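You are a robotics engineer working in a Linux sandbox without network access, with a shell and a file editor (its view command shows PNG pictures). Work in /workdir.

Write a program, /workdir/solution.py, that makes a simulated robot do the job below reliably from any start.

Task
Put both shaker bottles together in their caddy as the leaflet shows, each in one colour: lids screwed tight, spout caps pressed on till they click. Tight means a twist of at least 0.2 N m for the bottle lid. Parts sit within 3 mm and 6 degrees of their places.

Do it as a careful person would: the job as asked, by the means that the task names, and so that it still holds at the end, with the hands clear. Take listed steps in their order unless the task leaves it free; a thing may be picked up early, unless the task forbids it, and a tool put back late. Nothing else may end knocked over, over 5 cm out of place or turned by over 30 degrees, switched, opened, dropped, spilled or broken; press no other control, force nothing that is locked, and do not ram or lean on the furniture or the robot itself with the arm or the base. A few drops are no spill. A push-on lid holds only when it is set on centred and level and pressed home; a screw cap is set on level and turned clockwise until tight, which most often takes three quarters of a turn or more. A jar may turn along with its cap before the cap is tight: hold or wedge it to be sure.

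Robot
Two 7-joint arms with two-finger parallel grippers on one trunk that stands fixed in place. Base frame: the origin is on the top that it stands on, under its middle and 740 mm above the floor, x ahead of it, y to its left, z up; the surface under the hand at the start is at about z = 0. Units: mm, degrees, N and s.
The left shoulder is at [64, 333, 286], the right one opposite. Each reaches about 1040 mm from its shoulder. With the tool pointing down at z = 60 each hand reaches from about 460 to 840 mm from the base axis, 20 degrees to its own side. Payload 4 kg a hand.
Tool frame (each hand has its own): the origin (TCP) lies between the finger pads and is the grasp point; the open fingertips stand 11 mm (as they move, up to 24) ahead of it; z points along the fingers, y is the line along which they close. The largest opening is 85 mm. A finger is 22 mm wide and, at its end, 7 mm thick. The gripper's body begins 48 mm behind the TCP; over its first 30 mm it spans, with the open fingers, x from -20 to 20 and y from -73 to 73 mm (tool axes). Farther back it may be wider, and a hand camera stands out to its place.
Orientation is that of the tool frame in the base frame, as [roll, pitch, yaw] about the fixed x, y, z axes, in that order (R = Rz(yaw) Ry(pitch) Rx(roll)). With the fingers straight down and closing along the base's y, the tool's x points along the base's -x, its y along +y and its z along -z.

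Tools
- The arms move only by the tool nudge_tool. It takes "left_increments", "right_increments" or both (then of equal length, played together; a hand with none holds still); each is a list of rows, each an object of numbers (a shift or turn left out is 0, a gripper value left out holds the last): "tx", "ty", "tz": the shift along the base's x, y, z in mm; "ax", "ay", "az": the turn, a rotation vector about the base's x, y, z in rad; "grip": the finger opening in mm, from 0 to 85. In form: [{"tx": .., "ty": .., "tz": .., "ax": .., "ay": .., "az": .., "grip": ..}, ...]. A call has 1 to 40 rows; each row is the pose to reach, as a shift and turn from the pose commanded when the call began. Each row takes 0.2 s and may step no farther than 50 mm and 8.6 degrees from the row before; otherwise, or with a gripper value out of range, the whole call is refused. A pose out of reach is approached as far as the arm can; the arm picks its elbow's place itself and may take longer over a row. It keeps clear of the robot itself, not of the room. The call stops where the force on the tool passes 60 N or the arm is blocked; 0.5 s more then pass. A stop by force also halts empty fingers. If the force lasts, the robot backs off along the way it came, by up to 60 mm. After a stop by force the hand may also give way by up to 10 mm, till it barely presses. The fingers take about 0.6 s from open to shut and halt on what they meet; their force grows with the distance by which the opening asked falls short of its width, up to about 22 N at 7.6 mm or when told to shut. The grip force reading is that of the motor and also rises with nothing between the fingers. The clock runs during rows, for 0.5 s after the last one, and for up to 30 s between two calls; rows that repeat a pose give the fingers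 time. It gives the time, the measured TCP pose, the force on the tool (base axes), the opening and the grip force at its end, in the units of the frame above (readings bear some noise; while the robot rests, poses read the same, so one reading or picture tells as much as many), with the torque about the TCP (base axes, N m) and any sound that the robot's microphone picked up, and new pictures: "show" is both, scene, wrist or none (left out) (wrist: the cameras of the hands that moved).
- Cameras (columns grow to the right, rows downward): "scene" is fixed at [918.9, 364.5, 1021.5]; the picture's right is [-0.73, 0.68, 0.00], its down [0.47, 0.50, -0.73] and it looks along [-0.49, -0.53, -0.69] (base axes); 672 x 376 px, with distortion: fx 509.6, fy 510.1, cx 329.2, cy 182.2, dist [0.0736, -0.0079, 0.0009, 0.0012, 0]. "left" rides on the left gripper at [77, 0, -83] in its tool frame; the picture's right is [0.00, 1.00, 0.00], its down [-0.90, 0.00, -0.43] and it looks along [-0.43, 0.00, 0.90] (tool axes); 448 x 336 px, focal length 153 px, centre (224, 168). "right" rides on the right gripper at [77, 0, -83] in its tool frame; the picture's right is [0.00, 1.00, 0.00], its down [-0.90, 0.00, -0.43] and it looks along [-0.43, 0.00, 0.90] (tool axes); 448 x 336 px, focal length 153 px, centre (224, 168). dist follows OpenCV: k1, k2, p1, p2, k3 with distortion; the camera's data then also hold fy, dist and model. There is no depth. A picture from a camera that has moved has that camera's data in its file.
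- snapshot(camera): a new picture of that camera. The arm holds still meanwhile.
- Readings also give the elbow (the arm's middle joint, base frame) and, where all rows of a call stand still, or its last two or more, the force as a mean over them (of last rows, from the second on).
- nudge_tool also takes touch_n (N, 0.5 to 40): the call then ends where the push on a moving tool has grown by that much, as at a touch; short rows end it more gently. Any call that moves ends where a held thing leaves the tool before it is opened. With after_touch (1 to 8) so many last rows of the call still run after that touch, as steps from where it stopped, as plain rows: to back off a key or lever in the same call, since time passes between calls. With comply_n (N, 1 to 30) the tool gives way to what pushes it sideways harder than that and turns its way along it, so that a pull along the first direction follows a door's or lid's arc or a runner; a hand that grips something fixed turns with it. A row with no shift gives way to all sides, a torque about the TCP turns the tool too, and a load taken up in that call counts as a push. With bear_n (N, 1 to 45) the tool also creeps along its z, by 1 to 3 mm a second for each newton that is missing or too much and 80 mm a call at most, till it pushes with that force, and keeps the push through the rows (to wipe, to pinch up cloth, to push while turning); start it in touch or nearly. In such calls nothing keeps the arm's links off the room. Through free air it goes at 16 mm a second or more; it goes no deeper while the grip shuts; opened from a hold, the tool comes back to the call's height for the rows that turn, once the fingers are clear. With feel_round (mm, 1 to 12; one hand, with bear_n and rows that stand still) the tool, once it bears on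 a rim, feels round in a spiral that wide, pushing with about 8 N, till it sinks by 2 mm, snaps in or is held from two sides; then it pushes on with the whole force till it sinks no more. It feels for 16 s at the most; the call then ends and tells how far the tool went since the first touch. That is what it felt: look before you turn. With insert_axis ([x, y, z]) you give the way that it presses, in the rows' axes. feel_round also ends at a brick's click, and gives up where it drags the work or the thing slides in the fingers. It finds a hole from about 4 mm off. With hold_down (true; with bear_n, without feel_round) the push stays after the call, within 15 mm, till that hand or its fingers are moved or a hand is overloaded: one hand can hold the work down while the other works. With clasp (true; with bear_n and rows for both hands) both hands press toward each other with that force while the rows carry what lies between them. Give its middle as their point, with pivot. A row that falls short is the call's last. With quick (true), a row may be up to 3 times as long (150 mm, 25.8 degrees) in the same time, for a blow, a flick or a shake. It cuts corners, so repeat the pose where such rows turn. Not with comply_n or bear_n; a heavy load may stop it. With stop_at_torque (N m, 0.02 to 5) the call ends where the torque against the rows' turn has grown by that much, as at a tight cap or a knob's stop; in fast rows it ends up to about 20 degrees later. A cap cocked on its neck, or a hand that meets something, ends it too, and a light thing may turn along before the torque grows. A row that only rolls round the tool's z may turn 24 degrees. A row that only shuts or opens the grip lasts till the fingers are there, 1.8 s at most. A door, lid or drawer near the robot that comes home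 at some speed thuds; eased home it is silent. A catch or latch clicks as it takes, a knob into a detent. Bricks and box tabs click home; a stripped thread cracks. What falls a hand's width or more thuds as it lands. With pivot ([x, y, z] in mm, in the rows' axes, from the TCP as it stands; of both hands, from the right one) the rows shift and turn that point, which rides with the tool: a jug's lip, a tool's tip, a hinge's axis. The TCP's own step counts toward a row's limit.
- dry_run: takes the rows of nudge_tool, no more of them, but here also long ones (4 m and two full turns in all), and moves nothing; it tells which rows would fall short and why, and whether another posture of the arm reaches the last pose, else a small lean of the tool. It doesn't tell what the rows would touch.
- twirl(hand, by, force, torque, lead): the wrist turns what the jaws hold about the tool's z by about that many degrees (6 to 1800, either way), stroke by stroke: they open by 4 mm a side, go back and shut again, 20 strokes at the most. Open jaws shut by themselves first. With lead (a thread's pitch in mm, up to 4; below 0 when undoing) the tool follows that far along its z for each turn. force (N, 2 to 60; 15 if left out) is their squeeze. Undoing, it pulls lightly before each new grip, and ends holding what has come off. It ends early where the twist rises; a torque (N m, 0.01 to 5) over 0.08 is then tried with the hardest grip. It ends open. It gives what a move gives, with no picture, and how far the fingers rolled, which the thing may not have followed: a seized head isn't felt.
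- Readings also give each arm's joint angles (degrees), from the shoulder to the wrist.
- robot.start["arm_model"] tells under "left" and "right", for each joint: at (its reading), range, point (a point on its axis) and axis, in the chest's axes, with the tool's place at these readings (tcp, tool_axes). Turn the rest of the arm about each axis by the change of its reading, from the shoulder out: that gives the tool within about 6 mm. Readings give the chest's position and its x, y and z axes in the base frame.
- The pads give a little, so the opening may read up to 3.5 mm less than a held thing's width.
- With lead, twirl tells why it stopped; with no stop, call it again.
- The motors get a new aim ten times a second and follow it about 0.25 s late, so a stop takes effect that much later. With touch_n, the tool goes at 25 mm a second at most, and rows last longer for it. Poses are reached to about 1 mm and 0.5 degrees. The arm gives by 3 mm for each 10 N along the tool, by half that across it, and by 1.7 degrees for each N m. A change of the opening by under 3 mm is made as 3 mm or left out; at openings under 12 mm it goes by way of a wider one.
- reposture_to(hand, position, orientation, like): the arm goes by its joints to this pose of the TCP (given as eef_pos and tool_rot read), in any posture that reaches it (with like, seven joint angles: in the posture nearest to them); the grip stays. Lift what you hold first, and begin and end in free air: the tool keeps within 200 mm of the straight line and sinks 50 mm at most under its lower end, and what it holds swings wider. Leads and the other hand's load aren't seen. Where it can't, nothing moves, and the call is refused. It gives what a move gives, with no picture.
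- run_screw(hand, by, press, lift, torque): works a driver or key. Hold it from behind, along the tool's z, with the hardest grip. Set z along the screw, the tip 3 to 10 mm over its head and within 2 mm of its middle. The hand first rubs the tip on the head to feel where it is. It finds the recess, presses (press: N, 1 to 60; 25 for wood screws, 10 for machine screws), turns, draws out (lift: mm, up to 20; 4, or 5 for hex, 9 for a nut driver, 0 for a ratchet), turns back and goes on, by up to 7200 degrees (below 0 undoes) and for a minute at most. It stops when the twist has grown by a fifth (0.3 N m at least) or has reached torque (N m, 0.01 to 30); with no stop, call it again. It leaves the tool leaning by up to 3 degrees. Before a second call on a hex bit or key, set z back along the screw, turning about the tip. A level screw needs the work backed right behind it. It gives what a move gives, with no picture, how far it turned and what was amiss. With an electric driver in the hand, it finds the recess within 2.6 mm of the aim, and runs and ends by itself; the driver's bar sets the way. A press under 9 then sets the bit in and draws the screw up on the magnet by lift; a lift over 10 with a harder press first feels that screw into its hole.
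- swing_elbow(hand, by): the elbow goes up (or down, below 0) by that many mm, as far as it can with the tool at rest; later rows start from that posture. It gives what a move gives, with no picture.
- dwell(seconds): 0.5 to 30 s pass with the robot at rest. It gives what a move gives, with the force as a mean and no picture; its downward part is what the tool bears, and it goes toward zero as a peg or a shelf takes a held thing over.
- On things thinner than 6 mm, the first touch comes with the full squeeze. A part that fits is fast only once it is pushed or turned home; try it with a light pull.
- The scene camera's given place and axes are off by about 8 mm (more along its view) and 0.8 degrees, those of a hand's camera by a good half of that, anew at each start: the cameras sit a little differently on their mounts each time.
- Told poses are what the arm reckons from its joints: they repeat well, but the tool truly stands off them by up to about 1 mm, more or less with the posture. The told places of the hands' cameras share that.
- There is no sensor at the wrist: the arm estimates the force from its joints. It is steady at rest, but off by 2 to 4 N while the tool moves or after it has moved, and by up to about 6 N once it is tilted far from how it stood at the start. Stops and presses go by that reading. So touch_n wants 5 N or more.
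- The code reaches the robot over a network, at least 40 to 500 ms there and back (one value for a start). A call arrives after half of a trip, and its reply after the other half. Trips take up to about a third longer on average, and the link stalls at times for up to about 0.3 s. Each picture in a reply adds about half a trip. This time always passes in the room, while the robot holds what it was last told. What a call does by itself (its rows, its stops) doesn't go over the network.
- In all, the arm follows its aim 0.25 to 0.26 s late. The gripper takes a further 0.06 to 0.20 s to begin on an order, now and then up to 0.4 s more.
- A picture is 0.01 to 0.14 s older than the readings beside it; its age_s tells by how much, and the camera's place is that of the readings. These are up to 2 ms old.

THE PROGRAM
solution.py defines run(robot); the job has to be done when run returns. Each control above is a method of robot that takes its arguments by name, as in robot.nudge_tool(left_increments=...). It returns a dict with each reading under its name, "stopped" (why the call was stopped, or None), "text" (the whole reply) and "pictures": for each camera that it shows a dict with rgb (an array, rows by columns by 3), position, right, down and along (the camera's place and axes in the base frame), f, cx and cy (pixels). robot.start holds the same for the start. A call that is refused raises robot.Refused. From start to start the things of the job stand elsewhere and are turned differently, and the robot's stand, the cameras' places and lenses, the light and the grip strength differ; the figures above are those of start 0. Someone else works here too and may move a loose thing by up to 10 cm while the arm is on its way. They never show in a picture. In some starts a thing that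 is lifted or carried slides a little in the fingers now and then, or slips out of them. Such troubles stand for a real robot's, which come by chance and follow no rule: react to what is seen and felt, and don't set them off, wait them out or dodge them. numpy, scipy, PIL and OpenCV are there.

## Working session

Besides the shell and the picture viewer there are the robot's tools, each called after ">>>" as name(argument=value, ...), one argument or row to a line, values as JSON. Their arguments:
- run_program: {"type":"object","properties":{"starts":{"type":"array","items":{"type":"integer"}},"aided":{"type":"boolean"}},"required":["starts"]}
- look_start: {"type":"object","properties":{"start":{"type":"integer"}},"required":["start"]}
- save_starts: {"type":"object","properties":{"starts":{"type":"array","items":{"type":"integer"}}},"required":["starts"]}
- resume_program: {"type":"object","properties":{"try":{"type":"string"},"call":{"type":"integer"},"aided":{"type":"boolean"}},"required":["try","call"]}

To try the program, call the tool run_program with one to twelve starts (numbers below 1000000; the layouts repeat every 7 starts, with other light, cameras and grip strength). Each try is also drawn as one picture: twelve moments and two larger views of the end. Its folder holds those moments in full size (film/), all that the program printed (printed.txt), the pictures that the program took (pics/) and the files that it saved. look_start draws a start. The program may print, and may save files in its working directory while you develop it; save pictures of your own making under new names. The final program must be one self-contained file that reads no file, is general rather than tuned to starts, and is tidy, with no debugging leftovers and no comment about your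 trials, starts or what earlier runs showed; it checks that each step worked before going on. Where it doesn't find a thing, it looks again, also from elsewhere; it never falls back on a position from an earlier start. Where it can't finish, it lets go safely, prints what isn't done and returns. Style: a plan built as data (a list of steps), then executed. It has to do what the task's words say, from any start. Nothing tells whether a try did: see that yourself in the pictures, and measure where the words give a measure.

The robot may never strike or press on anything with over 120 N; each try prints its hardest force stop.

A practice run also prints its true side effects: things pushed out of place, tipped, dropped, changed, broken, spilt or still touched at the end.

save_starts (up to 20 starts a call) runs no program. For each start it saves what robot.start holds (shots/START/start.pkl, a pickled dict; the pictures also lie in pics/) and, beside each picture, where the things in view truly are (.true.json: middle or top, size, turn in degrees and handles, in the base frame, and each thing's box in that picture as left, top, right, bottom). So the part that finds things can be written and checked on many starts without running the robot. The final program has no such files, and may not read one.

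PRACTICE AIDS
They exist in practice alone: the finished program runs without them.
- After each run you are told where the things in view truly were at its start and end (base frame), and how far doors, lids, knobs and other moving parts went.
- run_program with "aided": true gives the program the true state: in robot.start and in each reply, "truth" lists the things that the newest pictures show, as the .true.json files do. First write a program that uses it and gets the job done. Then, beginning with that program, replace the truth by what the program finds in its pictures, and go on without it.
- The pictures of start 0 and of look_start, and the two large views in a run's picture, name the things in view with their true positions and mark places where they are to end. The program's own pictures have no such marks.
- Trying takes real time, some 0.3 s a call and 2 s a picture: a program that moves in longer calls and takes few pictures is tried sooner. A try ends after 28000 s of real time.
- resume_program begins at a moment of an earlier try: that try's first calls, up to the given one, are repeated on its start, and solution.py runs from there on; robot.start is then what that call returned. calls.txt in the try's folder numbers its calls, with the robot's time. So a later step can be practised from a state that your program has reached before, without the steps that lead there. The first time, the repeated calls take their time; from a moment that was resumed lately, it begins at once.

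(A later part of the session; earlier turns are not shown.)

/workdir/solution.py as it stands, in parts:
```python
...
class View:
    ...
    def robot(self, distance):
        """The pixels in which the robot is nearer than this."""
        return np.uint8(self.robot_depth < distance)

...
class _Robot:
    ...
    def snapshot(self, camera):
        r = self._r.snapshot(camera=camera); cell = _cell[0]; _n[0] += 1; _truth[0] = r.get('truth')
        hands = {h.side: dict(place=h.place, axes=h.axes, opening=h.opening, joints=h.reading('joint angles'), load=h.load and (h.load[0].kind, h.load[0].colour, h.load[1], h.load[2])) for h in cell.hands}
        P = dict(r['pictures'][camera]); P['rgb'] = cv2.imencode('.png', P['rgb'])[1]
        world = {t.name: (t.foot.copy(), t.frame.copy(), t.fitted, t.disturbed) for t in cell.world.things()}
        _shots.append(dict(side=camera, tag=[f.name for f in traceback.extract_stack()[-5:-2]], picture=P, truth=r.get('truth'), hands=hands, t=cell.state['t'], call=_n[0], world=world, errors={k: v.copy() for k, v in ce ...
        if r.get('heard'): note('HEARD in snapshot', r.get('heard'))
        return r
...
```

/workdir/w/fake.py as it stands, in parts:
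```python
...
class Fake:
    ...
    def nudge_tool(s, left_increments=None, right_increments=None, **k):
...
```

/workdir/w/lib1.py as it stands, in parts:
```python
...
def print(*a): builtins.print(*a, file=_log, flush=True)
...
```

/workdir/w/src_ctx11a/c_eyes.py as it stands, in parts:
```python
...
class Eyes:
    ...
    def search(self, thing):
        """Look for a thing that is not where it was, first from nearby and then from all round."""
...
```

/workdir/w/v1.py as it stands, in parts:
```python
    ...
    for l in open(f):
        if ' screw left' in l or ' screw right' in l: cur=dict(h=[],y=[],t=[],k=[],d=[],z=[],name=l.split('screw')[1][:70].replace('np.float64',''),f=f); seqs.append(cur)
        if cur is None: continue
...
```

```bash
cd /workdir && grep " lower \| load \|HELD\|TROUBLE" runs/047_start134/log.txt | sed 's/np.float64//g' | cut -c1-240 | head -40; python - <<'E'
import glob,re
for f in sorted(glob.glob('/workdir/runs/0[234]*/log.txt')):
    L=open(f).read().split('\n')
    for i,l in enumerate(L):
        m=re.search(r' lower (\w+ grid) .* short (.*)',l)
        if m and 0.7<float(m[2])<7:
            print('==',f.split('/')[-2],l)
            prev=[x for x in L[:i] if 'HELD' in x][-1]; print('    ',prev[:200])
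            for x in L[i:i+12]:
                if 'LOOK' in x or ' look ' in x: print('    ',x[:200])
E
```

```text
 184.5 #92 load yellow bottle [((0.8), [-0.6, 0.5, 1.0], (0.1)), ((0.81), [-0.6, 0.5, 1.1], (0.1)), ((0.53), [-1.6, 0.6, 4.1], (-2.3)), ((0.46), [-2.6, 0.4, 8.7], (-4.6)), ((0.35), [5.4, 0.7, 19.5], (-1.0)), ((0.33), [8.3, 0.6, 25.2], (-0.4
 184.5 #92 LOOK True caddy err [0.1 0.1 0. ] tilt 0/0.0 yaw 0.0 | HELD yellow bottle err [ 0.1 -0.9 -0.9] tilt 0/0.3
 193.7 #97 lower yellow bottle [0. 0. 0.] short -0.4
 226.3 #116 TROUBLE the teal bottle has slipped out of the fingers
 272.6 #142 load teal bottle [((0.65), [-0.4, 0.5, -0.2], (0.1)), ((0.65), [-0.0, 0.5, -0.3], (1.1)), ((0.46), [-1.1, 0.3, 4.6], (-0.9)), ((0.45), [-2.5, 0.2, 11.6], (-3.3)), ((0.44), [-2.8, 0.2, 11.2], (-3.7)), ((0.33), [6.9, 0.3, 31.4], (
 272.6 #142 LOOK True caddy err [-0.3 -0.4  0. ] tilt 0/0.0 yaw 0.0 | HELD teal bottle err [ 0.7 -0.3  0.1] tilt 1/0.4
 280.8 #146 lower teal bottle [0. 0. 0.] short 0.2
 311.5 #166 load ball for the yellow bottle [((0.79), [0.1, -0.1, 0.2], (0.0)), ((0.81), [-0.2, -0.0, 0.7], (0.0)), ((0.78), [-0.5, 0.1, 0.7], (-0.0))]
 311.5 #166 LOOK True yellow bottle err [-0.4  0.1  0. ] tilt 0/0.0 | HELD ball for the yellow bottle err [-0.1  0.  -0.4] tilt /0.5
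 316.5 #169 lower ball for the yellow bottle [0. 0. 0.] short 0.0
 349.9 #190 load ball for the teal bottle [((0.68), [-3.3, -0.2, -0.2], (0.0)), ((0.78), [-1.3, -0.1, -3.5], (-0.0)), ((0.38), [1.2, 0.1, 8.5], (-0.0))]
 349.9 #190 LOOK True teal bottle err [-0.5  0.5  0. ] tilt 0/0.0 | HELD ball for the teal bottle err [-2.8  0.6 -3.5] tilt /0.1
 356.0 #194 lower ball for the teal bottle [0. 0. 0.] short 0.7
 391.2 #217 load yellow grid [((0.68), [0.3, 0.2, 0.0], (-0.0)), ((0.68), [0.2, 0.1, 0.0], (-0.3)), ((0.71), [-1.6, 0.2, 4.5], (-1.7))]
 391.2 #217 LOOK True yellow bottle err [-0.3  0.7  0. ] tilt 0/0.0 | HELD yellow grid err [-0.1  0.6  0.2] tilt 1/0.2
 399.2 #221 lower yellow grid [0. 0. 0.] short -0.2
 442.5 #247 load teal grid [((0.79), [0.3, -0.1, 0.0], (-0.0)), ((0.79), [0.2, -0.1, 0.3], (0.1)), ((0.78), [0.0, -0.1, 0.4], (0.1))]
 442.5 #247 LOOK True teal bottle err [-0.3  0.3  0. ] tilt 0/0.0 | HELD teal grid err [ 0.3 -0.3  0.1] tilt 0/0.3
 451.1 #252 lower teal grid [0. 0. 0.] short 0.0
 488.7 #275 load yellow lid [((0.87), [0.3, -0.1, 0.1], (-0.1)), ((0.87), [0.2, -0.1, 0.1], (-0.4)), ((0.84), [0.1, -0.1, -0.3], (-0.4))]
 488.7 #275 LOOK True yellow bottle err [-0.2  0.9  0. ] tilt 0/0.0 | HELD yellow lid err [ 0.2 -0.  -0.1] tilt 0/0.3
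 498.2 #281 lower yellow lid [0. 0. 0.] short -0.4
 761.8 #435 load teal lid [((0.82), [0.3, 0.0, 0.2], (-0.1)), ((0.84), [-0.0, 0.1, 0.8], (-0.6)), ((0.82), [-0.2, 0.1, 0.6], (-0.6))]
 761.8 #435 LOOK True teal bottle err [-0.4  0.6  0. ] tilt 0/0.0 | HELD teal lid err [ 0.6  0.2 -0.9] tilt 0/0.2
 768.5 #439 lower teal lid [0. 0. 0.] short -0.1
1025.3 #591 load yellow cap [((0.93), [0.3, 0.1, -0.1], (-0.0)), ((0.95), [0.7, 0.1, -0.7], (-0.1)), ((0.9), [0.5, 0.1, -1.0], (-0.1))]
1025.3 #591 LOOK True yellow lid err [ 0.6 -0.1 -0.5] tilt 0/0.0 | HELD yellow cap err [ 0.1  0.4 -0.1] tilt 0/0.3
1035.0 #597 lower yellow cap [0. 0. 0.] short 0.3
1092.8 #630 load teal cap [((0.89), [-0.1, -0.1, -0.1], (-0.0)), ((0.91), [0.1, -0.1, -0.4], (-0.1)), ((0.86), [-0.1, -0.1, -0.7], (-0.1))]
1092.8 #630 LOOK True teal lid err [-0.3  0.5 -0.5] tilt 0/0.0 | HELD teal cap err [-0.3  0.2  0.1] tilt 0/0.3
1099.8 #634 lower teal cap [0. 0. 0.] short 0.3
== 023_start21  346.7 #180 lower yellow grid [0. 0. 0.] short 4.5
      338.9 #176 LOOK True yellow bottle err [-0.3 -1.4  0. ] tilt 0/0.0 | HELD yellow grid err [ 0.5 -1.8  4.3] tilt 0/0.3
      354.4 #186 look yellow grid 0.74 1.0 [-0.7  1.   0. ]
      354.4 #186 LOOK True yellow grid err [ 0.7 -1.4 -0.5] tilt 0/0.0 
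== 024_start31  300.6 #172 lower yellow grid [0. 0. 0.] short 1.0
      293.8 #168 LOOK True yellow bottle err [1.8 0.1 0. ] tilt 0/0.0 | HELD yellow grid err [0.2 0.5 0.1] tilt 0/0.1
      308.5 #178 look yellow grid 0.76 1.0 [0.4 0.1 0. ]
      308.5 #178 LOOK True yellow grid err [ 1.8  0.1 -0.5] tilt 0/0.0 
== 024_start7  357.9 #175 lower yellow grid [0. 0. 0.] short 3.1
      349.6 #171 LOOK True yellow bottle err [-0.3  0.4  0. ] tilt 0/0.0 | HELD yellow grid err [ 0.1 -1.   3.1] tilt 0/0.1
      366.1 #181 look yellow grid 0.69 1.0 [ 0.2 -0.2  0. ]
      366.1 #181 LOOK True yellow grid err [-0.3  0.4 -0.5] tilt 0/0.0 
== 025_start31  617.1 #313 lower teal grid [0. 0. 0.] short 0.9
      609.0 #308 LOOK True teal bottle err [ 1.1 -0.3  0. ] tilt 0/0.0 | HELD teal grid err [0.5 0.4 0.1] tilt 0/0.4
      625.0 #319 look teal grid 0.6 1.0 [1.7 0.1 0. ]
      625.0 #319 LOOK True teal grid err [ 1.1 -0.3 -0.5] tilt 0/0.0 
== 025_start32 2693.5 #1161 lower yellow grid [-1.2  0.5  0. ] short 2.9
     2664.0 #1140 LOOK True yellow bottle err [0.7 0.5 0. ] tilt 0/0.0 | HELD yellow grid err [-0.6  0.4  0.4] tilt 0/0.2
     2702.0 #1167 look yellow grid 0.59 1.0 [2.2 0.1 0. ]
     2702.0 #1167 LOOK True yellow grid err [ 2.7  2.5 -2.5] tilt 24/0.0 
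== 031_start65  435.7 #223 lower teal grid [0. 0. 0.] short 1.7
      426.8 #218 LOOK True teal bottle err [0.6 0.2 0. ] tilt 0/0.0 | HELD teal grid err [-0.9  0.6 -0.2] tilt 0/0.2
      444.1 #229 look teal grid 0.74 1.0 [ 0.6 -1.4  0. ]
      444.1 #229 LOOK True teal grid err [ 0.6  0.2 -0.5] tilt 0/0.0 
== 031_start70  332.0 #175 lower yellow grid [0. 0. 0.] short 5.7
      324.6 #171 LOOK True yellow bottle err [-0.6 -0.2  0. ] tilt 0/0.0 | HELD yellow grid err [ 0.1 -0.2  4.3] tilt 0/0.5
      339.4 #181 look yellow grid 0.78 1.0 [ 0.7 -0.9  0. ]
      339.4 #181 LOOK True yellow grid err [-0.6 -0.2 -0.5] tilt 0/0.0 
== 031_start73  392.9 #252 lower yellow grid [0. 0. 0.] short 0.8
      384.5 #246 LOOK True yellow bottle err [0.4 0.1 0. ] tilt 0/0.0 | HELD yellow grid err [0.  0.1 0.6] tilt 0/0.3
      400.0 #258 look yellow grid 0.65 1.0 [ 0.4 -0.2  0. ]
      400.0 #258 LOOK True yellow grid err [ 0.4  0.1 -0.5] tilt 0/0.0 
== 032_start73  342.1 #210 lower yellow grid [-1.  -0.8  0. ] short 3.6
      308.6 #181 LOOK True yellow bottle err [0.4 0.1 0. ] tilt 0/0.0 | HELD yellow grid err [-2.3 -0.2 -0.5] tilt 5/0.3
      348.8 #216 look yellow grid 0.92 1.0 [ 1.6 -0.8  0. ]
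      348.8 #216 LOOK True yellow grid err [ 0.4  1.1 -0.5] tilt 0/0.0 
== 032_start80  355.8 #174 lower yellow grid [0. 0. 0.] short 4.3
      347.9 #170 LOOK True yellow bottle err [0.1 0.1 0. ] tilt 0/0.0 | HELD yellow grid err [-0.3 -0.  -0.1] tilt 0/0.2
      364.6 #180 look yellow grid 0.84 1.0 [2.1 0.2 0. ]
      364.6 #180 LOOK True yellow grid err [ 0.1  0.1 -0.5] tilt 0/0.0 
== 032_start87  428.8 #242 lower yellow grid [-1.9  1.7  0. ] short 2.2
      404.6 #225 LOOK True yellow bottle err [1.8 0.1 0. ] tilt 0/0.0 | HELD yellow grid err [-1.6  0.4 -0.7] tilt 10/0.2
      436.6 #248 look yellow grid 0.67 1.0 [-1.2  0.4  0. ]
      436.6 #248 LOOK True yellow grid err [ 1.8 -0.9 -0.5] tilt 0/0.0 
```

```bash
cd /workdir && cat > w/tamp.py <<'E'
import numpy as np
from scipy.spatial.transform import Rotation
def run(robot):
    st = [robot.start]; side = 'left'
    def show(tag):
        r = robot.snapshot(camera=side)
        for t in r['truth']:
            if t['name'] in ('strainer grid', 'shaker bottle') and 'size' in t and t['centre'][2] > 40: print(tag, t)
    def go(p, grip, step=20, **k):
        here = np.array(st[0][side + '_eef_pos']); d = np.array(p) - here; n = int(np.linalg.norm(d) / step) + 1
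        rows = [dict(zip(('tx', 'ty', 'tz'), (d * min(i / n, 1)).tolist()), grip=grip) for i in range(1, n + 3)]
        st[0] = robot.nudge_tool(**{side + '_increments': rows}, **k)
        print(st[0][side + '_eef_pos'], st[0][side + '_contact_force'], st[0]['stopped'])
    print(st[0][side + '_eef_pos'], st[0][side + '_tool_rot'])
    show('before')
    home = st[0][side + '_eef_pos']
    go([195, -275, 175], 0); go([195, -275, 152], 0); go([195, -275, 152], 0)
    go([195, -275, 136], 0, 3, touch_n=7)
    go([195, -275, 136], 0, 3, touch_n=7)
    go([195, -275, 175], 0); go(home, 85)
    show('after')
E
cp w/tamp.py solution.py
```

```text
(no output)
```

>>> resume_program(
  try="046_start134",
  call=228,
  aided=true,
)

```text
start 134: the program ran to its end; ended at 410 s after 9 calls; force stops 0; side effects: none; picture: runs/048_start134/film.png
truly, at the start (base frame, mm): bottle caddy middle [206.0, -323.0, 17.0], turned 103.0 degrees; shaker bottle middle [180.0, -595.0, 62.0], turned 90.0 degrees; mixing ball middle [290.0, -595.0, 18.0], turned 90.0 degrees; strainer grid middle [219.0, -52.0, 17.0], turned 91.0 degrees; shaker bottle middle [180.0, -685.0, 52.0], turned 90.0 degrees; mixing ball middle [290.0, -685.0, 18.0], turned 90.0 degrees; strainer grid middle [217.0, 38.0, 17.0], turned 91.0 degrees; bottle lid middle [132.0, 37.0, 22.0], turned 91.0 degrees; spout cap middle [292.0, 40.0, 12.0], turned 91.0 degrees; bottle lid middle [134.0, -53.0, 22.0], turned 91.0 degrees; spout cap middle [294.0, -50.0, 12.0], turned 91.0 degrees; bottle tray middle [230.0, -640.0, 8.0], turned 90.0 degrees; napkin middle [49.0, -957.0, 18.0], its own corners [[84.0, -911.0, 1.0], [134.0, -979.0, 15.0], [20.0, -1058.0, 1.0], [-68.0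, -847.0, 1.0]], 32% lying open; bottle lid tray middle [208.0, -7.0, 8.0], turned 91.0 degrees
truly, at the end (base frame, mm): bottle caddy middle [206.0, -323.0, 17.0], turned 103.0 degrees; shaker bottle middle [217.0, -372.0, 68.0], turned 135.0 degrees; mixing ball middle [194.0, -273.0, 29.0], turned 167.0 degrees; strainer grid middle [219.0, -52.0, 17.0], turned 91.0 degrees; shaker bottle middle [195.0, -275.0, 58.0], turned -177.0 degrees; mixing ball middle [219.0, -373.0, 29.0], turned 135.0 degrees; strainer grid middle [193.0, -274.0, 108.0], turned 76.0 degrees; bottle lid middle [132.0, 37.0, 22.0], turned 91.0 degrees; spout cap middle [292.0, 40.0, 12.0], turned 91.0 degrees; bottle lid middle [134.0, -53.0, 22.0], turned 91.0 degrees; spout cap middle [294.0, -50.0, 12.0], turned 91.0 degrees; bottle lid tray middle [208.0, -7.0, 8.0], turned 91.0 degrees; shaker leaflet middle [-148.0, -345.0, 133.0], turned 77.0 degrees; bottle tray middle [230.0, -640.0, 8.0], turned 90.0 degrees; napkin middle [49.0, -957.0, 18.0], its own corners [[84.0, -911.0, 1.0], [134.0, -979.0, 15.0], [20.0, -1058.0, 1.0], [-68.0, -847.0, 1.0]], 32% lying open
[195.2, -275.7, 187.1] [-179.8, 8.0, -45.1]
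before {'name': 'shaker bottle', 'centre': [217.0, -372.0, 68.0], 'size': [58.0, 58.0, 116.0], 'yaw': 135.0, 'tilt': 0, 'foot_top_z': [10.0, 126.0]}
before {'name': 'shaker bottle', 'centre': [195.0, -275.0, 58.0], 'size': [51.0, 51.0, 96.0], 'yaw': -177.0, 'tilt': 0, 'foot_top_z': [10.0, 106.0]}
before {'name': 'strainer grid', 'centre': [193.0, -274.0, 109.0], 'size': [39.0, 39.0, 25.0], 'yaw': 76.0, 'tilt': 18, 'foot_top_z': [88.0, 129.0]}
[194.9, -274.6, 176.1] [1.0, -0.6, -0.5] None
[195.5, -275.5, 151.1] [1.8, -0.8, 1.1] None
[194.9, -274.8, 152.3] [1.6, -1.3, 0.9] None
[194.8, -275.9, 144.9] [0.9, -0.5, 0.5] stopped in row 6 (left hand): the force on the tool changed by as much as was asked; the commanded pose now lies on the row's line, as far along as the tool got
[194.7, -275.5, 144.8] [1.7, -0.8, 1.4] stopped in row 4 (left hand): the force on the tool changed by as much as was asked; the commanded pose now lies on the row's line, as far along as the tool got
[194.9, -275.7, 174.6] [0.6, 0.0, 0.6] None
[195.6, -275.1, 187.1] [-0.1, -0.3, 0.1] None
after {'name': 'shaker bottle', 'centre': [217.0, -372.0, 68.0], 'size': [58.0, 58.0, 116.0], 'yaw': 135.0, 'tilt': 0, 'foot_top_z': [10.0, 126.0]}
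after {'name': 'shaker bottle', 'centre': [195.0, -275.0, 58.0], 'size': [51.0, 51.0, 96.0], 'yaw': -177.0, 'tilt': 0, 'foot_top_z': [10.0, 106.0]}
after {'name': 'strainer grid', 'centre': [193.0, -274.0, 108.0], 'size': [39.0, 39.0, 25.0], 'yaw': 76.0, 'tilt': 19, 'foot_top_z': [88.0, 129.0]}
```

```bash
cd /workdir && cp w/final_046.py solution.py && wc -l solution.py src/*.py && cat src/mk.sh mk.sh 2>/dev/null; cat res.sh; cat final.py
```

```text
  1663 solution.py
   197 src/a_base.py
   252 src/b_world.py
   347 src/c_eyes.py
   197 src/c_sight.py
    75 src/c_stub.py
   228 src/d_motion.py
   103 src/dev.py
   456 src/e_skills.py
  3518 total
cd /workdir; cat src/a_base.py src/b_world.py src/c_sight.py src/c_eyes.py src/d_motion.py src/e_skills.py src/dev.py > solution.py; for x in "$@"; do echo "$x" >> solution.py; done; python -c "import ast;ast.parse(open('solution.py').read())"
# usage: sh res.sh RUN STEP [eyes]
cd /workdir; sh mk.sh "$3"; python - $1 $2 <<'PY'
import sys, zlib, base64
d=open('runs/%s/step%02d.bin'%(sys.argv[1],int(sys.argv[2])),'rb').read()
open('solution.py','a').write('\nRESUME = %r\n'%base64.b64encode(zlib.compress(d)))
PY
grep "STEP $2 " runs/$1/log.txt
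import ast, re
src = ''.join(open(f'src/{n}.py').read() for n in ('a_base','b_world','c_sight','c_eyes','d_motion','e_skills'))
out = [l for l in src.split('\n') if not re.match(r'\s*(note|checkpoint)\(', l)]
text = '\n'.join(out)
tree = ast.parse(text)
open('solution.py','w').write(text)
names = {n.id for n in ast.walk(tree) if isinstance(n, ast.Name) and isinstance(n.ctx, ast.Load)} | {n.attr for n in ast.walk(tree) if isinstance(n, ast.Attribute)}
for n in ast.walk(tree):
    if isinstance(n, (ast.FunctionDef, ast.ClassDef)) and n.name not in names and not n.name.startswith('__') and n.name != 'run': print('unused def', n.name)
    if isinstance(n, (ast.Import, ast.ImportFrom)):
        for a in n.names:
            if (a.asname or a.name) not in names: print('unused import', a.name)
    if isinstance(n, ast.FunctionDef):
        loads = {m.id for m in ast.walk(n) if isinstance(m, ast.Name) and isinstance(m.ctx, ast.Load)}
        for m in ast.walk(n):
            if isinstance(m, ast.Name) and isinstance(m.ctx, ast.Store) and m.id not in loads and m.id != '_': print('unused local', n.name, m.id)
        for a in n.args.args:
            if a.arg not in loads and a.arg not in ('self',): print('unused arg', n.name, a.arg)
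for n in tree.body:
    if isinstance(n, ast.Assign):
        for m in ast.walk(n):
            if isinstance(m, ast.Name) and isinstance(m.ctx, ast.Store) and m.id not in names: print('unused global', m.id)
print(len(out), 'lines; longest', max(map(len, out)))
```

```bash
cd /workdir && cat src/e_skills.py
```

```text
# ---------------------------------------------------------------- picking and placing

TILTS = (0, 8, -8, 15, -15, 22, -22, 30)
YAWS = range(-180, 180, 15)
VIEW_HEIGHT, HOLD_RISE = 65.0, 80.0


def grasp_place(part, foot, axes):
    """Where the TCP goes to hold the upright part with its foot here."""
    above, inset = {"bottle": (part.height - 44, 20), "ball": (6, 6), "grid": (12, 6)}.get(part.kind, (2.5, 6))
    ahead = axes[:, 2]
    tips = foot + (above + 11 * np.linalg.norm(ahead[:2])) * UP + inset * ahead * [1, 1, 0]
    return tips - reach_of_tips(part.width) * ahead


def fallen_grasp_place(part, height, axes):
    """Where the TCP goes to hold a fallen part at this height along its axis."""
    ahead = axes[:, 2]
    tips = part.foot + height * part.axis + 10 * ahead
    tips[2] = max(tips[2], TRAY_FLOOR + 3 + 11 * np.linalg.norm(ahead[:2]))
    return tips - reach_of_tips(part.width) * ahead


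def upright_tilt(axis):
    """The tilt of the tool at which a part stands upright that has this axis in the fingers."""
    return np.degrees(np.arctan2(-axis[0], -axis[2]))


def stances(hand, place_for, tilt, openings, rise, without, yaws=YAWS):
    """The usable ways to stand at a spot with this tilt: (cost, roll, posture, opening)."""
    found, cell, least = [], hand.cell, 0.5 if hand.load else 2.5
    rooms = [hand.room(opening, cell.rest(cell.other(hand)), without) for opening in openings]
    for yaw in yaws:
        axes = attitude(yaw, tilt)
        low = hand.arm.inverse(place_for(axes), axes)
        if low.slack() < least or (high := low.shifted(rise * UP)).slack() < least:
            continue
        roll, slack = wrap(yaw - hand.arm.outward(low.place)), min(low.slack(), high.slack())
        column = low, replace(low, place=low.place + 20 * UP)
        for opening, room in zip(openings, rooms):
            near, far = min(map(room, column)), room(high)
            if near > least / 2 and far > 6 + least:
                cost = abs(roll) / 12 + 1.5 * max(8 - slack, 0) + 2 * max(5 - near, 0) + max(15 - far, 0)
                found.append((cost + (openings[0] - opening) / 2 + cell.variation(), roll, low, opening))
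    return found


def seat_stances(hand, part, place_for, tilt):
    world = hand.cell.world
    return stances(hand, place_for, tilt, (part.width + 10,), ENTRY_DEPTH[part.kind] + VIEW_HEIGHT,
                   [part, world.support(part), *world.stack(part.colour)])


def openings_for(part):
    return min(part.width + 22, 85), part.width + 10


def grasps(cell, part):
    """Ways to take an upright part that also serve at its seat: (cost, hand, posture, opening)."""
    least = np.inf
    for higher, tilt, hand in product((0, 7), TILTS, cell.hands):
        foot, seat = part.foot + higher * UP, cell.world.seat(part) + higher * UP
        puts = 6 * higher + abs(tilt) < least and seat_stances(hand, part, partial(grasp_place, part, seat), tilt)
        picks = puts and stances(hand, partial(grasp_place, part, foot), tilt, openings_for(part), 110, [part])
        for cost, roll, posture, opening in picks or ():
            cost += 6 * higher + abs(tilt) + min(put[0] + abs(roll - put[1]) / 6 for put in puts)
            least = min(least, cost)
            yield cost, hand, posture, opening


def righting_grasps(cell, part):
    """Ways to take a fallen part across its axis so that the wrist can turn it upright."""
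    yaws = bearing(part.axis) + np.array([0, 180]) if abs(part.axis[2]) < 0.97 else YAWS
    heights = {"bottle": (part.height - 32, part.height / 2, 22), "grid": (2,)}.get(part.kind, (8,))
    for height, tilt, hand in product(heights, range(-64, 45, 9), cell.hands):
        place_for = partial(fallen_grasp_place, part, height)
        for cost, _, posture, opening in stances(hand, place_for, tilt, openings_for(part), 90, [], yaws):
            cost += abs(tilt) / 4 + abs(upright_tilt(part.axis @ posture.axes) + 15) + heights[0] - height
            yield cost, hand, posture, opening


def cheapest(ways, aim):
    """The way that costs least, without its cost."""
    if not ways:
        raise Trouble(f"no way to {aim}")
    return min(ways, key=lambda way: way[0])[1:]


def stays(cell, hand, thing, within):
    """Look at the thing, and for it if it has gone; tells whether it is about where it was thought to be."""
    before = np.array([thing.foot, thing.top])
    if cell.eyes.look(hand, thing, cell.eyes.view(hand)):
        return np.linalg.norm([thing.foot, thing.top] - before, axis=1).max() < within
    if thing.fitted or not cell.eyes.search(thing):
        raise Trouble(f"the {thing} is not to be seen")
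    return False


def fetch(cell, part):
    """Take the part; returns the hand that holds it."""
    for _ in range(6):
        ways = list((grasps if part.upright else righting_grasps)(cell, part))
        part.disturbed |= not ways
        hand, pick, opening = cheapest(ways, f"take the {part}")
        tips = pick.place[2] - reach_of_tips(opening) - 11 * abs(pick.axes[2, 0])
        offset, clear = pick.place - part.foot, (max(item[-1] for item in part.blocks()) + 8 - tips) * UP
        cell.use(hand).grip(opening)
        hand.travel(pick.shifted(clear + 55 * UP))
        if not stays(cell, hand, part, 8):
            continue
        hand.move(part.foot + offset + clear, pick.axes, step=12)
        if not stays(cell, hand, part, 4):
            continue
        hand.move(part.foot + offset + clear, pick.axes, within=0.8)
        if hand.feel(part.foot + offset - hand.place, force=6) > 2 or abs(hand.grip(0) - part.width + 1) > 3.5:
            part.disturbed = True
            hand.grip(opening)
            hand.rise(clear[2] + 20)
            raise Trouble(f"the fingers did not get hold of the {part}")
        hand.load = part, (part.foot - hand.place) @ hand.axes * [1, 0, 1], unit(part.axis @ hand.axes * [1, 0, 1])
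        return hand
    raise Trouble(f"the {part} does not stay where it was seen")


def resting_tilts(part, axis):
    """The tool's tilts at which to set the part down, the best first; one that would topple is laid flat."""
    upright = upright_tilt(axis)
    tilts = list(dict.fromkeys(np.clip(upright, [-85, -75, -66, -55, -40, -20], [50, 42, 35, 28, 20, 10])))
    if lean := {"bottle": 16, "cap": 35}.get(part.kind):
        return [tilt for tilt in tilts if abs(tilt - upright) < lean] + [upright - np.copysign(90, upright)]
    return tilts


def resting_place(cell, hand):
    """A free spot for the held part, and the posture that has it just over that spot."""
    part, foot, axis = hand.load
    points = np.vstack(part.pieces) @ frame_of(axis).T + foot

    def place_for(spot, axes):
        return spot - np.r_[(axes @ points.mean(axis=0))[:2], (points @ axes[2]).min() - 4]

    yaws = yaw_and_tilt(hand.axes)[0] + np.arange(0, 360, 30)
    for tilt, spot in product(resting_tilts(part, axis), cell.world.free_spots(part)):
        if found := stances(hand, partial(place_for, spot), tilt, (part.width + 12,), 60, [part], yaws):
            return spot, cheapest(found, f"set the {part} down")[1]
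    raise Trouble(f"no room to set the {part} down")


def set_down(cell, hand):
    part, (spot, put) = hand.load[0], resting_place(cell, hand)
    cell.use(hand).travel(put.shifted(40 * UP))
    hand.feel(-50 * UP, force=5)
    hand.release(12)
    part.foot, part.frame, part.disturbed = spot, np.eye(3), True
    hand.rise(60, step=10)


def stand_back(hand, place, axes, distances):
    """Go to the place, but as far back from it as there is room, which brings the camera over it."""
    room, back = hand.room(hand.opening), -heading(yaw_and_tilt(axes)[0])
    goals = [hand.arm.inverse(place + distance * back, axes) for distance in distances]
    hand.travel(next((goal for goal in goals if goal.slack() > 2 and room(goal) > 8), goals[-1]))


def hover(cell, hand):
    """Bring the held part over its seat and measure both there; returns the tool's yaw."""
    world, part = cell.world, hand.load[0]
    for _ in range(4):
        seat, (_, foot, axis) = world.seat(part), hand.load
        now = wrap(yaw_and_tilt(hand.axes)[0] - hand.arm.outward(hand.place))
        puts = seat_stances(hand, part, lambda axes: seat - axes @ foot, upright_tilt(axis))
        put, = cheapest([(cost + abs(roll - now) / 6, put) for cost, roll, put, _ in puts], f"place the {part}")
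        cell.use(hand)
        stand_back(hand, put.place + (ENTRY_DEPTH[part.kind] + VIEW_HEIGHT) * UP, put.axes, (30, 15, 0))
        if stays(cell, hand, world.support(part), 8) and np.linalg.norm(world.seat(part) - seat) < 8:
            return yaw_and_tilt(put.axes)[0]
    raise Trouble(f"the {world.support(part)} does not stay where it was seen")


def bed_down(hand, yaw):
    """Feel round about for a lower seat, since a lid can hang askew on the rim and the grid's knob."""
    start, axes = hand.place, hand.axes
    for distance, angle in ((2, 180), (2, 0), (2, 90), (2, 270), (0, 0)):
        hand.rise(6)
        hand.move(start + distance * heading(yaw + angle) + 6 * UP, axes, within=0.6)
        hand.feel(-12 * UP)
        note("bed", distance, angle, round(hand.place[2] - start[2], 1))
        if hand.place[2] < start[2] - 1:
            return


def lower(cell, hand, yaw, spread):
    """Lower the held part to its seat, trying this far round about if it meets the rim; tells whether it went in."""
    part, foot, axis = hand.load
    axes, depth = attitude(yaw, upright_tilt(axis)), ENTRY_DEPTH[part.kind]
    # The ball drops in from above: any deeper, and the fingertips could wedge in the bottle's mouth.
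    beyond = 0 if part.kind == "ball" else 9
    aim, level = cell.world.seat(part) - axes @ foot, hand.place[2]
    offsets = [spread * heading(angle + 30 * spread) for angle in range(0, 360, 60) if spread]
    hand.move(np.r_[aim[:2], level], axes)
    for place in aim + np.array([np.zeros(3), *offsets]):
        hand.move(place + (depth + 7) * UP, axes, step=15, within=0.6)
        short = hand.feel(place - beyond * UP - hand.place) - beyond
        note("lower", part, place - aim, "short", round(short, 1))
        if short < max(min(depth / 2, 9), 3.5):
            if part.kind == "lid" and short > 0.5:
                bed_down(hand, yaw)
            return True
        hand.rise(5)
    hand.rise(level - hand.place[2])
    return False


def insert(cell, hand):
    """Carry the held part to its seat, let it go there and see that it sits; a cap shows that by its click."""
    world, part = cell.world, hand.load[0]
    cell.heard = ""
    if not any(lower(cell, hand, hover(cell, hand), spread) for spread in (0, 1.3, 2.6)):
        raise Trouble(f"the {part} does not go into its place")
    hand.release(6 if part.kind in ("ball", "grid") else 12)
    world.set_in(part)
    hand.rise(85 if part.kind == "bottle" else 55)
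    hand.grip(85)
    if part.kind != "cap":
        check_seated(cell, hand, part)


def check_seated(cell, hand, part):
    """Look at the part in its seat, if need be from above; if it does not show, make sure that it lies nowhere else."""
    stand_back(hand, hand.place, hand.axes, (60, 40, 20, 0))
    views = chain([cell.eyes.view(hand)], cell.eyes.views_of(hand, part.middle))
    if not any(cell.eyes.look(hand, part, view) for view in views):
        part.fitted = False
        if cell.eyes.search(part):
            raise Trouble(f"the {part} is not in its place")
        cell.world.set_in(part)


def install(cell, part):
    """Fetch a part and set it into its place; one that has fallen over is first stood up."""
    for _ in range(5):
        if part.fitted:
            return
        if part.disturbed and not cell.eyes.search(part):
            raise Trouble(f"the {part} is not to be seen")
        hand = fetch(cell, part)
        (insert if part.upright else set_down)(cell, hand)
    raise Trouble(f"the {part} does not stand up")


# ---------------------------------------------------------------- screwing and pressing

def turning_ways(hand, lid, room):
    """The ways to swing the seated lid to and fro: (distance, merit, spheres, yaw, tilt, posture above)."""
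    opening, foot = lid.width + 12, hand.cell.world.seat(lid) - LID_TRAVEL * UP
    for tilt in (0, 8, -8, 15, -15, 22, -22, 29, -29):
        ring = []
        for yaw in range(0, 360, 10):
            low = hand.arm.inverse(grasp_place(lid, foot, attitude(yaw, tilt)), attitude(yaw, tilt))
            ring.append((low, room(low.hand(opening)) if low.slack() > 2 else 0))
        for index in range(36):
            sweep, distances = zip(*[ring[(index + step) % 36] for step in range(-2, 3)])
            if min(distances) < 4 or np.ptp([posture.joints[6] for posture in sweep]) > 150:
                continue
            above = sweep[-1].shifted(60 * UP)
            slack = min(posture.slack() for posture in (*sweep, above))
            if slack > 2:
                swept = [(item.hand(opening), item.links()) for item in sweep[::2]]
                body = [np.vstack(spheres) for spheres in zip(*swept)]
                stretch = max(50 - min(posture.joints[3] for posture in sweep), 0)
                yield min(distances), min(slack, 9) / 3 - abs(tilt) / 5 - stretch / 3, body, 10 * index, tilt, above


def holding_ways(hand, bottle, room):
    """The ways to hold the bottle from the side: (distance, merit, spheres, posture)."""
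    stack = np.array([block(bottle.foot, bottle.top[2] + 16, bottle.radius + 1)])
    for yaw, tilt, drop, swivel in product(range(0, 360, 10), (-85, -78, -70, 58), (48, 40), range(-60, 61, 30)):
        axes = attitude(yaw, tilt)
        posture = hand.arm.inverse(bottle.top - drop * UP - 8 * axes[:, 2], axes, swivel)
        if posture.slack() < 4 or (above := posture.shifted(HOLD_RISE * UP)).slack() < 4:
            continue
        distance = min(room(np.vstack([item.hand(bottle.width + 22), item.links()[:9]])) for item in (posture, above))
        if distance > 4 and clearance(posture.hand(bottle.width + 22), stack) > 4:
            merit = min(posture.slack(), above.slack(), 15) / 3 - abs(swivel) / 30
            yield distance, merit - hand.cell.variation(), (posture.hand(bottle.width), posture.links()), posture


def choose_screwing(cell, bottle, lid):
    """The hand that holds the bottle, its posture, and the other hand's yaw, tilt and posture above the lid."""
    room, pairs = cell.world.room(cell.world.stack(bottle.colour)), []
    for holder in cell.hands:
        turns = list(turning_ways(cell.other(holder), lid, room))
        for hold, turning in product(holding_ways(holder, bottle, room) if turns else (), turns):
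            links = gap(hold[2][1], turning[2][1])
            near = np.array([hold[0], turning[0], apart(hold[2], turning[2]), (links - 30) / 2])
            if near.min() > 4:
                pairs.append((hold[1] + turning[1] - (120 / near).sum(), holder, hold[3], *turning[3:]))
    for _, holder, hold, yaw, tilt, above in sorted(pairs, key=lambda pair: -pair[0])[:400]:
        turner, over = cell.other(holder), hold.shifted(HOLD_RISE * UP)
        if (route(cell.rest(turner), above, turner.room(lid.width + 12, hold), 40) and
                route(cell.rest(holder), over, holder.room(bottle.width + 22, cell.rest(turner)), 40)):
            return holder, hold, yaw, tilt, above
    raise Trouble(f"no room for two hands at the {bottle}")


def turn_tight(cell, holder, lid, yaw, tilt):
    """Turn the lid clockwise, stroke by stroke, until it is down and turns no further."""
    turner, heights, resisted = cell.other(holder), [], 0
    first, tight = lid.foot[2], cell.world.seat(lid)[2] - LID_TRAVEL
    for stroke in range(30):
        if (height := cell.eyes.height(holder, lid)) is not None:
            heights.append(height)
            lid.foot[2] = np.clip(first + np.mean(heights[-2:]) - heights[0], tight, tight + LID_TRAVEL)
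        down = lid.foot[2] < tight + LID_TRAVEL / 2
        # A lid that resists before it has sunk or gone a full turn round is cocked, not tight.
        if resisted > 1 and (down or stroke - resisted > 10):
            return True
        # Weak fingers slip on the tight lid before the wrist feels it: then it has to be seen to sink no more.
        if down and len(heights) > 19 and np.mean(heights[-6:-3]) - np.mean(heights[-3:]) < 0.5:
            return True
        attitudes = [attitude(yaw - angle, tilt) for angle in range(-20, 21, 5)]
        sweep = [(grasp_place(lid, lid.foot, axes), axes) for axes in attitudes]
        turner.move(*sweep[0], within=0.8)
        if abs(turner.grip(0) - lid.width + 1) > 4:
            raise Trouble(f"the fingers did not get hold of the {lid}")
        resisted += bool(turner.play(sweep[1:], stop_at_torque=0.75))
        done = wrap(yaw + 20 - yaw_and_tilt(turner.axes)[0])
        note("stroke", round(done), turner.reading("wrist_torque"), holder.reading("wrist_torque"), turner.reading("contact_force"))
        turner.grip(lid.width + 12)
        turner.play(turner.line(*sweep[:max(round(done / 5), 1)][::-1], swing=8))
    return False


def screw(cell, lid):
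    """Hold the bottle with one hand and turn the lid with the other until it is tight."""
    install(cell, lid)
    bottle = cell.world.support(lid)
    holder, hold, yaw, tilt, above = choose_screwing(cell, bottle, lid)
    note("screw", holder.side, yaw_and_tilt(hold.axes), hold.swivel, hold.place, "turner", yaw, tilt)
    turner, planned = cell.other(holder), bottle.foot.copy()
    cell.use(holder).grip(bottle.width + 22)
    holder.travel(hold.shifted(HOLD_RISE * UP))
    holder.move(hold.place + (bottle.foot - planned) + HOLD_RISE * UP, hold.axes, step=12, within=0.8)
    if holder.feel(-HOLD_RISE * UP, force=8, step=5) > 3 or abs(holder.grip(0) - bottle.width + 1) > 4:
        raise Trouble(f"the fingers did not get hold of the {bottle}")
    turner.grip(lid.width + 12)
    turner.travel(above)
    if not stays(cell, turner, lid, 8):
        raise Trouble(f"the {lid} has moved")
    turner.move(grasp_place(lid, lid.foot, above.axes) + 25 * UP, above.axes, step=12, within=0.7)
    if turner.feel(-25 * UP) > 2:
        raise Trouble(f"the fingers do not get round the {lid}")
    tight = turn_tight(cell, holder, lid, yaw, tilt)
    turner.rise(25)
    turner.move(above.place, above.axes)
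    holder.grip(bottle.width + 22)
    turner.park()
    holder.rise(HOLD_RISE, step=12)
    if not tight:
        lid.fitted = lid.foot[2] < cell.world.seat(lid)[2] - LID_TRAVEL / 3
        raise Trouble(f"the {lid} does not screw down")
    lid.foot[2] = cell.world.seat(lid)[2] - LID_TRAVEL


def press(cell, cap):
    """Press the cap on with the closed fingertips until it clicks."""
    def place_for(axes):
        edge = 9 * axes[:, 0] * -np.sign(round(axes[2, 0], 2))
        return cap.top - reach_of_tips(0) * axes[:, 2] - edge

    install(cell, cap)
    ways = [(cost + abs(tilt) + 8 * hand.parked, hand, posture) for hand, tilt in product(cell.hands, TILTS)
            for cost, _, posture, _ in stances(hand, place_for, tilt, (0,), 50, [cap])]
    hand, posture = cheapest(ways, f"press the {cap}")
    cell.use(hand).travel(posture.shifted(50 * UP))
    hand.grip(0)
    hand.move(place_for(posture.axes) + 8 * UP, posture.axes, step=10, within=0.7)
    touched = hand.feel(-14 * UP) > 0.5
    for force in (20, 32, 45) if touched else ():
        hand.play([(hand.place, hand.axes)] * 8, bear_n=force)
        note("press", force, hand.place, hand.reading("contact_force"), cell.heard)
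        if "snap" in cell.heard:
            break
    hand.rise(55)
    hand.grip(85)
    if "snap" not in cell.heard:
        check_seated(cell, hand, cap)
        raise Trouble(f"the {cap} has not clicked")
    cell.heard = ""


# ---------------------------------------------------------------- the job

def survey(cell):
    cell.eyes.survey()


def withdraw(cell):
    for hand in cell.hands:
        hand.park()


def let_go(cell):
    """Set down what is held, open the fingers and take the hands clear, the upper one first if it can."""
    for hand in 2 * sorted(cell.hands, key=lambda hand: -hand.place[2]):
        with suppress(Trouble, cell.robot.Refused):
            if hand.load:
                set_down(cell, hand)
            elif hand.place[2] < 180 and cell.world.room()(hand.posture.hand(hand.opening)) < 10:
                hand.grip(hand.opening + 14)
                if hand.room(85, without=cell.world.parts.values())(hand.posture.shifted(HOLD_RISE * UP)) > -5:
                    hand.feel(HOLD_RISE * UP, force=12, step=5)
            hand.park()


# The leaflet's steps in their order; within a step either colour may go first.
PLAN = [
    ("find all parts", survey, None),
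    ("stand the bottles in the caddy", install, "bottle"),
    ("put a mixing ball into each bottle", install, "ball"),
    ("set the strainer grids in", install, "grid"),
    ("screw the lids tight", screw, "lid"),
    ("press the spout caps on", press, "cap"),
    ("take the hands away", withdraw, None),
]


def carry_out(cell, skill, kind):
    """Do one step of the plan, starting afresh after a mishap; returns the parts for which it is not done."""
    pending = [[cell.world.parts[kind, colour]] for colour in BOTTLE_RADIUS] if kind else [[]]
    cell.failures = 0
    while pending and cell.failures < 6:
        try:
            checkpoint(cell, skill, pending[0])
            skill(cell, *pending[0])
            pending, cell.failures = pending[1:], 0
        except (Trouble, cell.robot.Refused) as trouble:
            print(f"Mishap: {trouble}")
            note("TROUBLE", trouble)
            let_go(cell)
            cell.failures += 1
            if cell.failures % 2 == 0:
                pending.reverse()
    return pending


def run(robot):
    cell = Cell(robot)
    for index, (_, skill, kind) in enumerate(PLAN):
        if pending := carry_out(cell, skill, kind):
            parts = "".join(f" ({part})" for parts in pending for part in parts)
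            print("Not done: " + "; ".join([PLAN[index][0] + parts, *(step[0] for step in PLAN[index + 1:])]))
            return
    print("Both shakers stand assembled in the caddy.")
```

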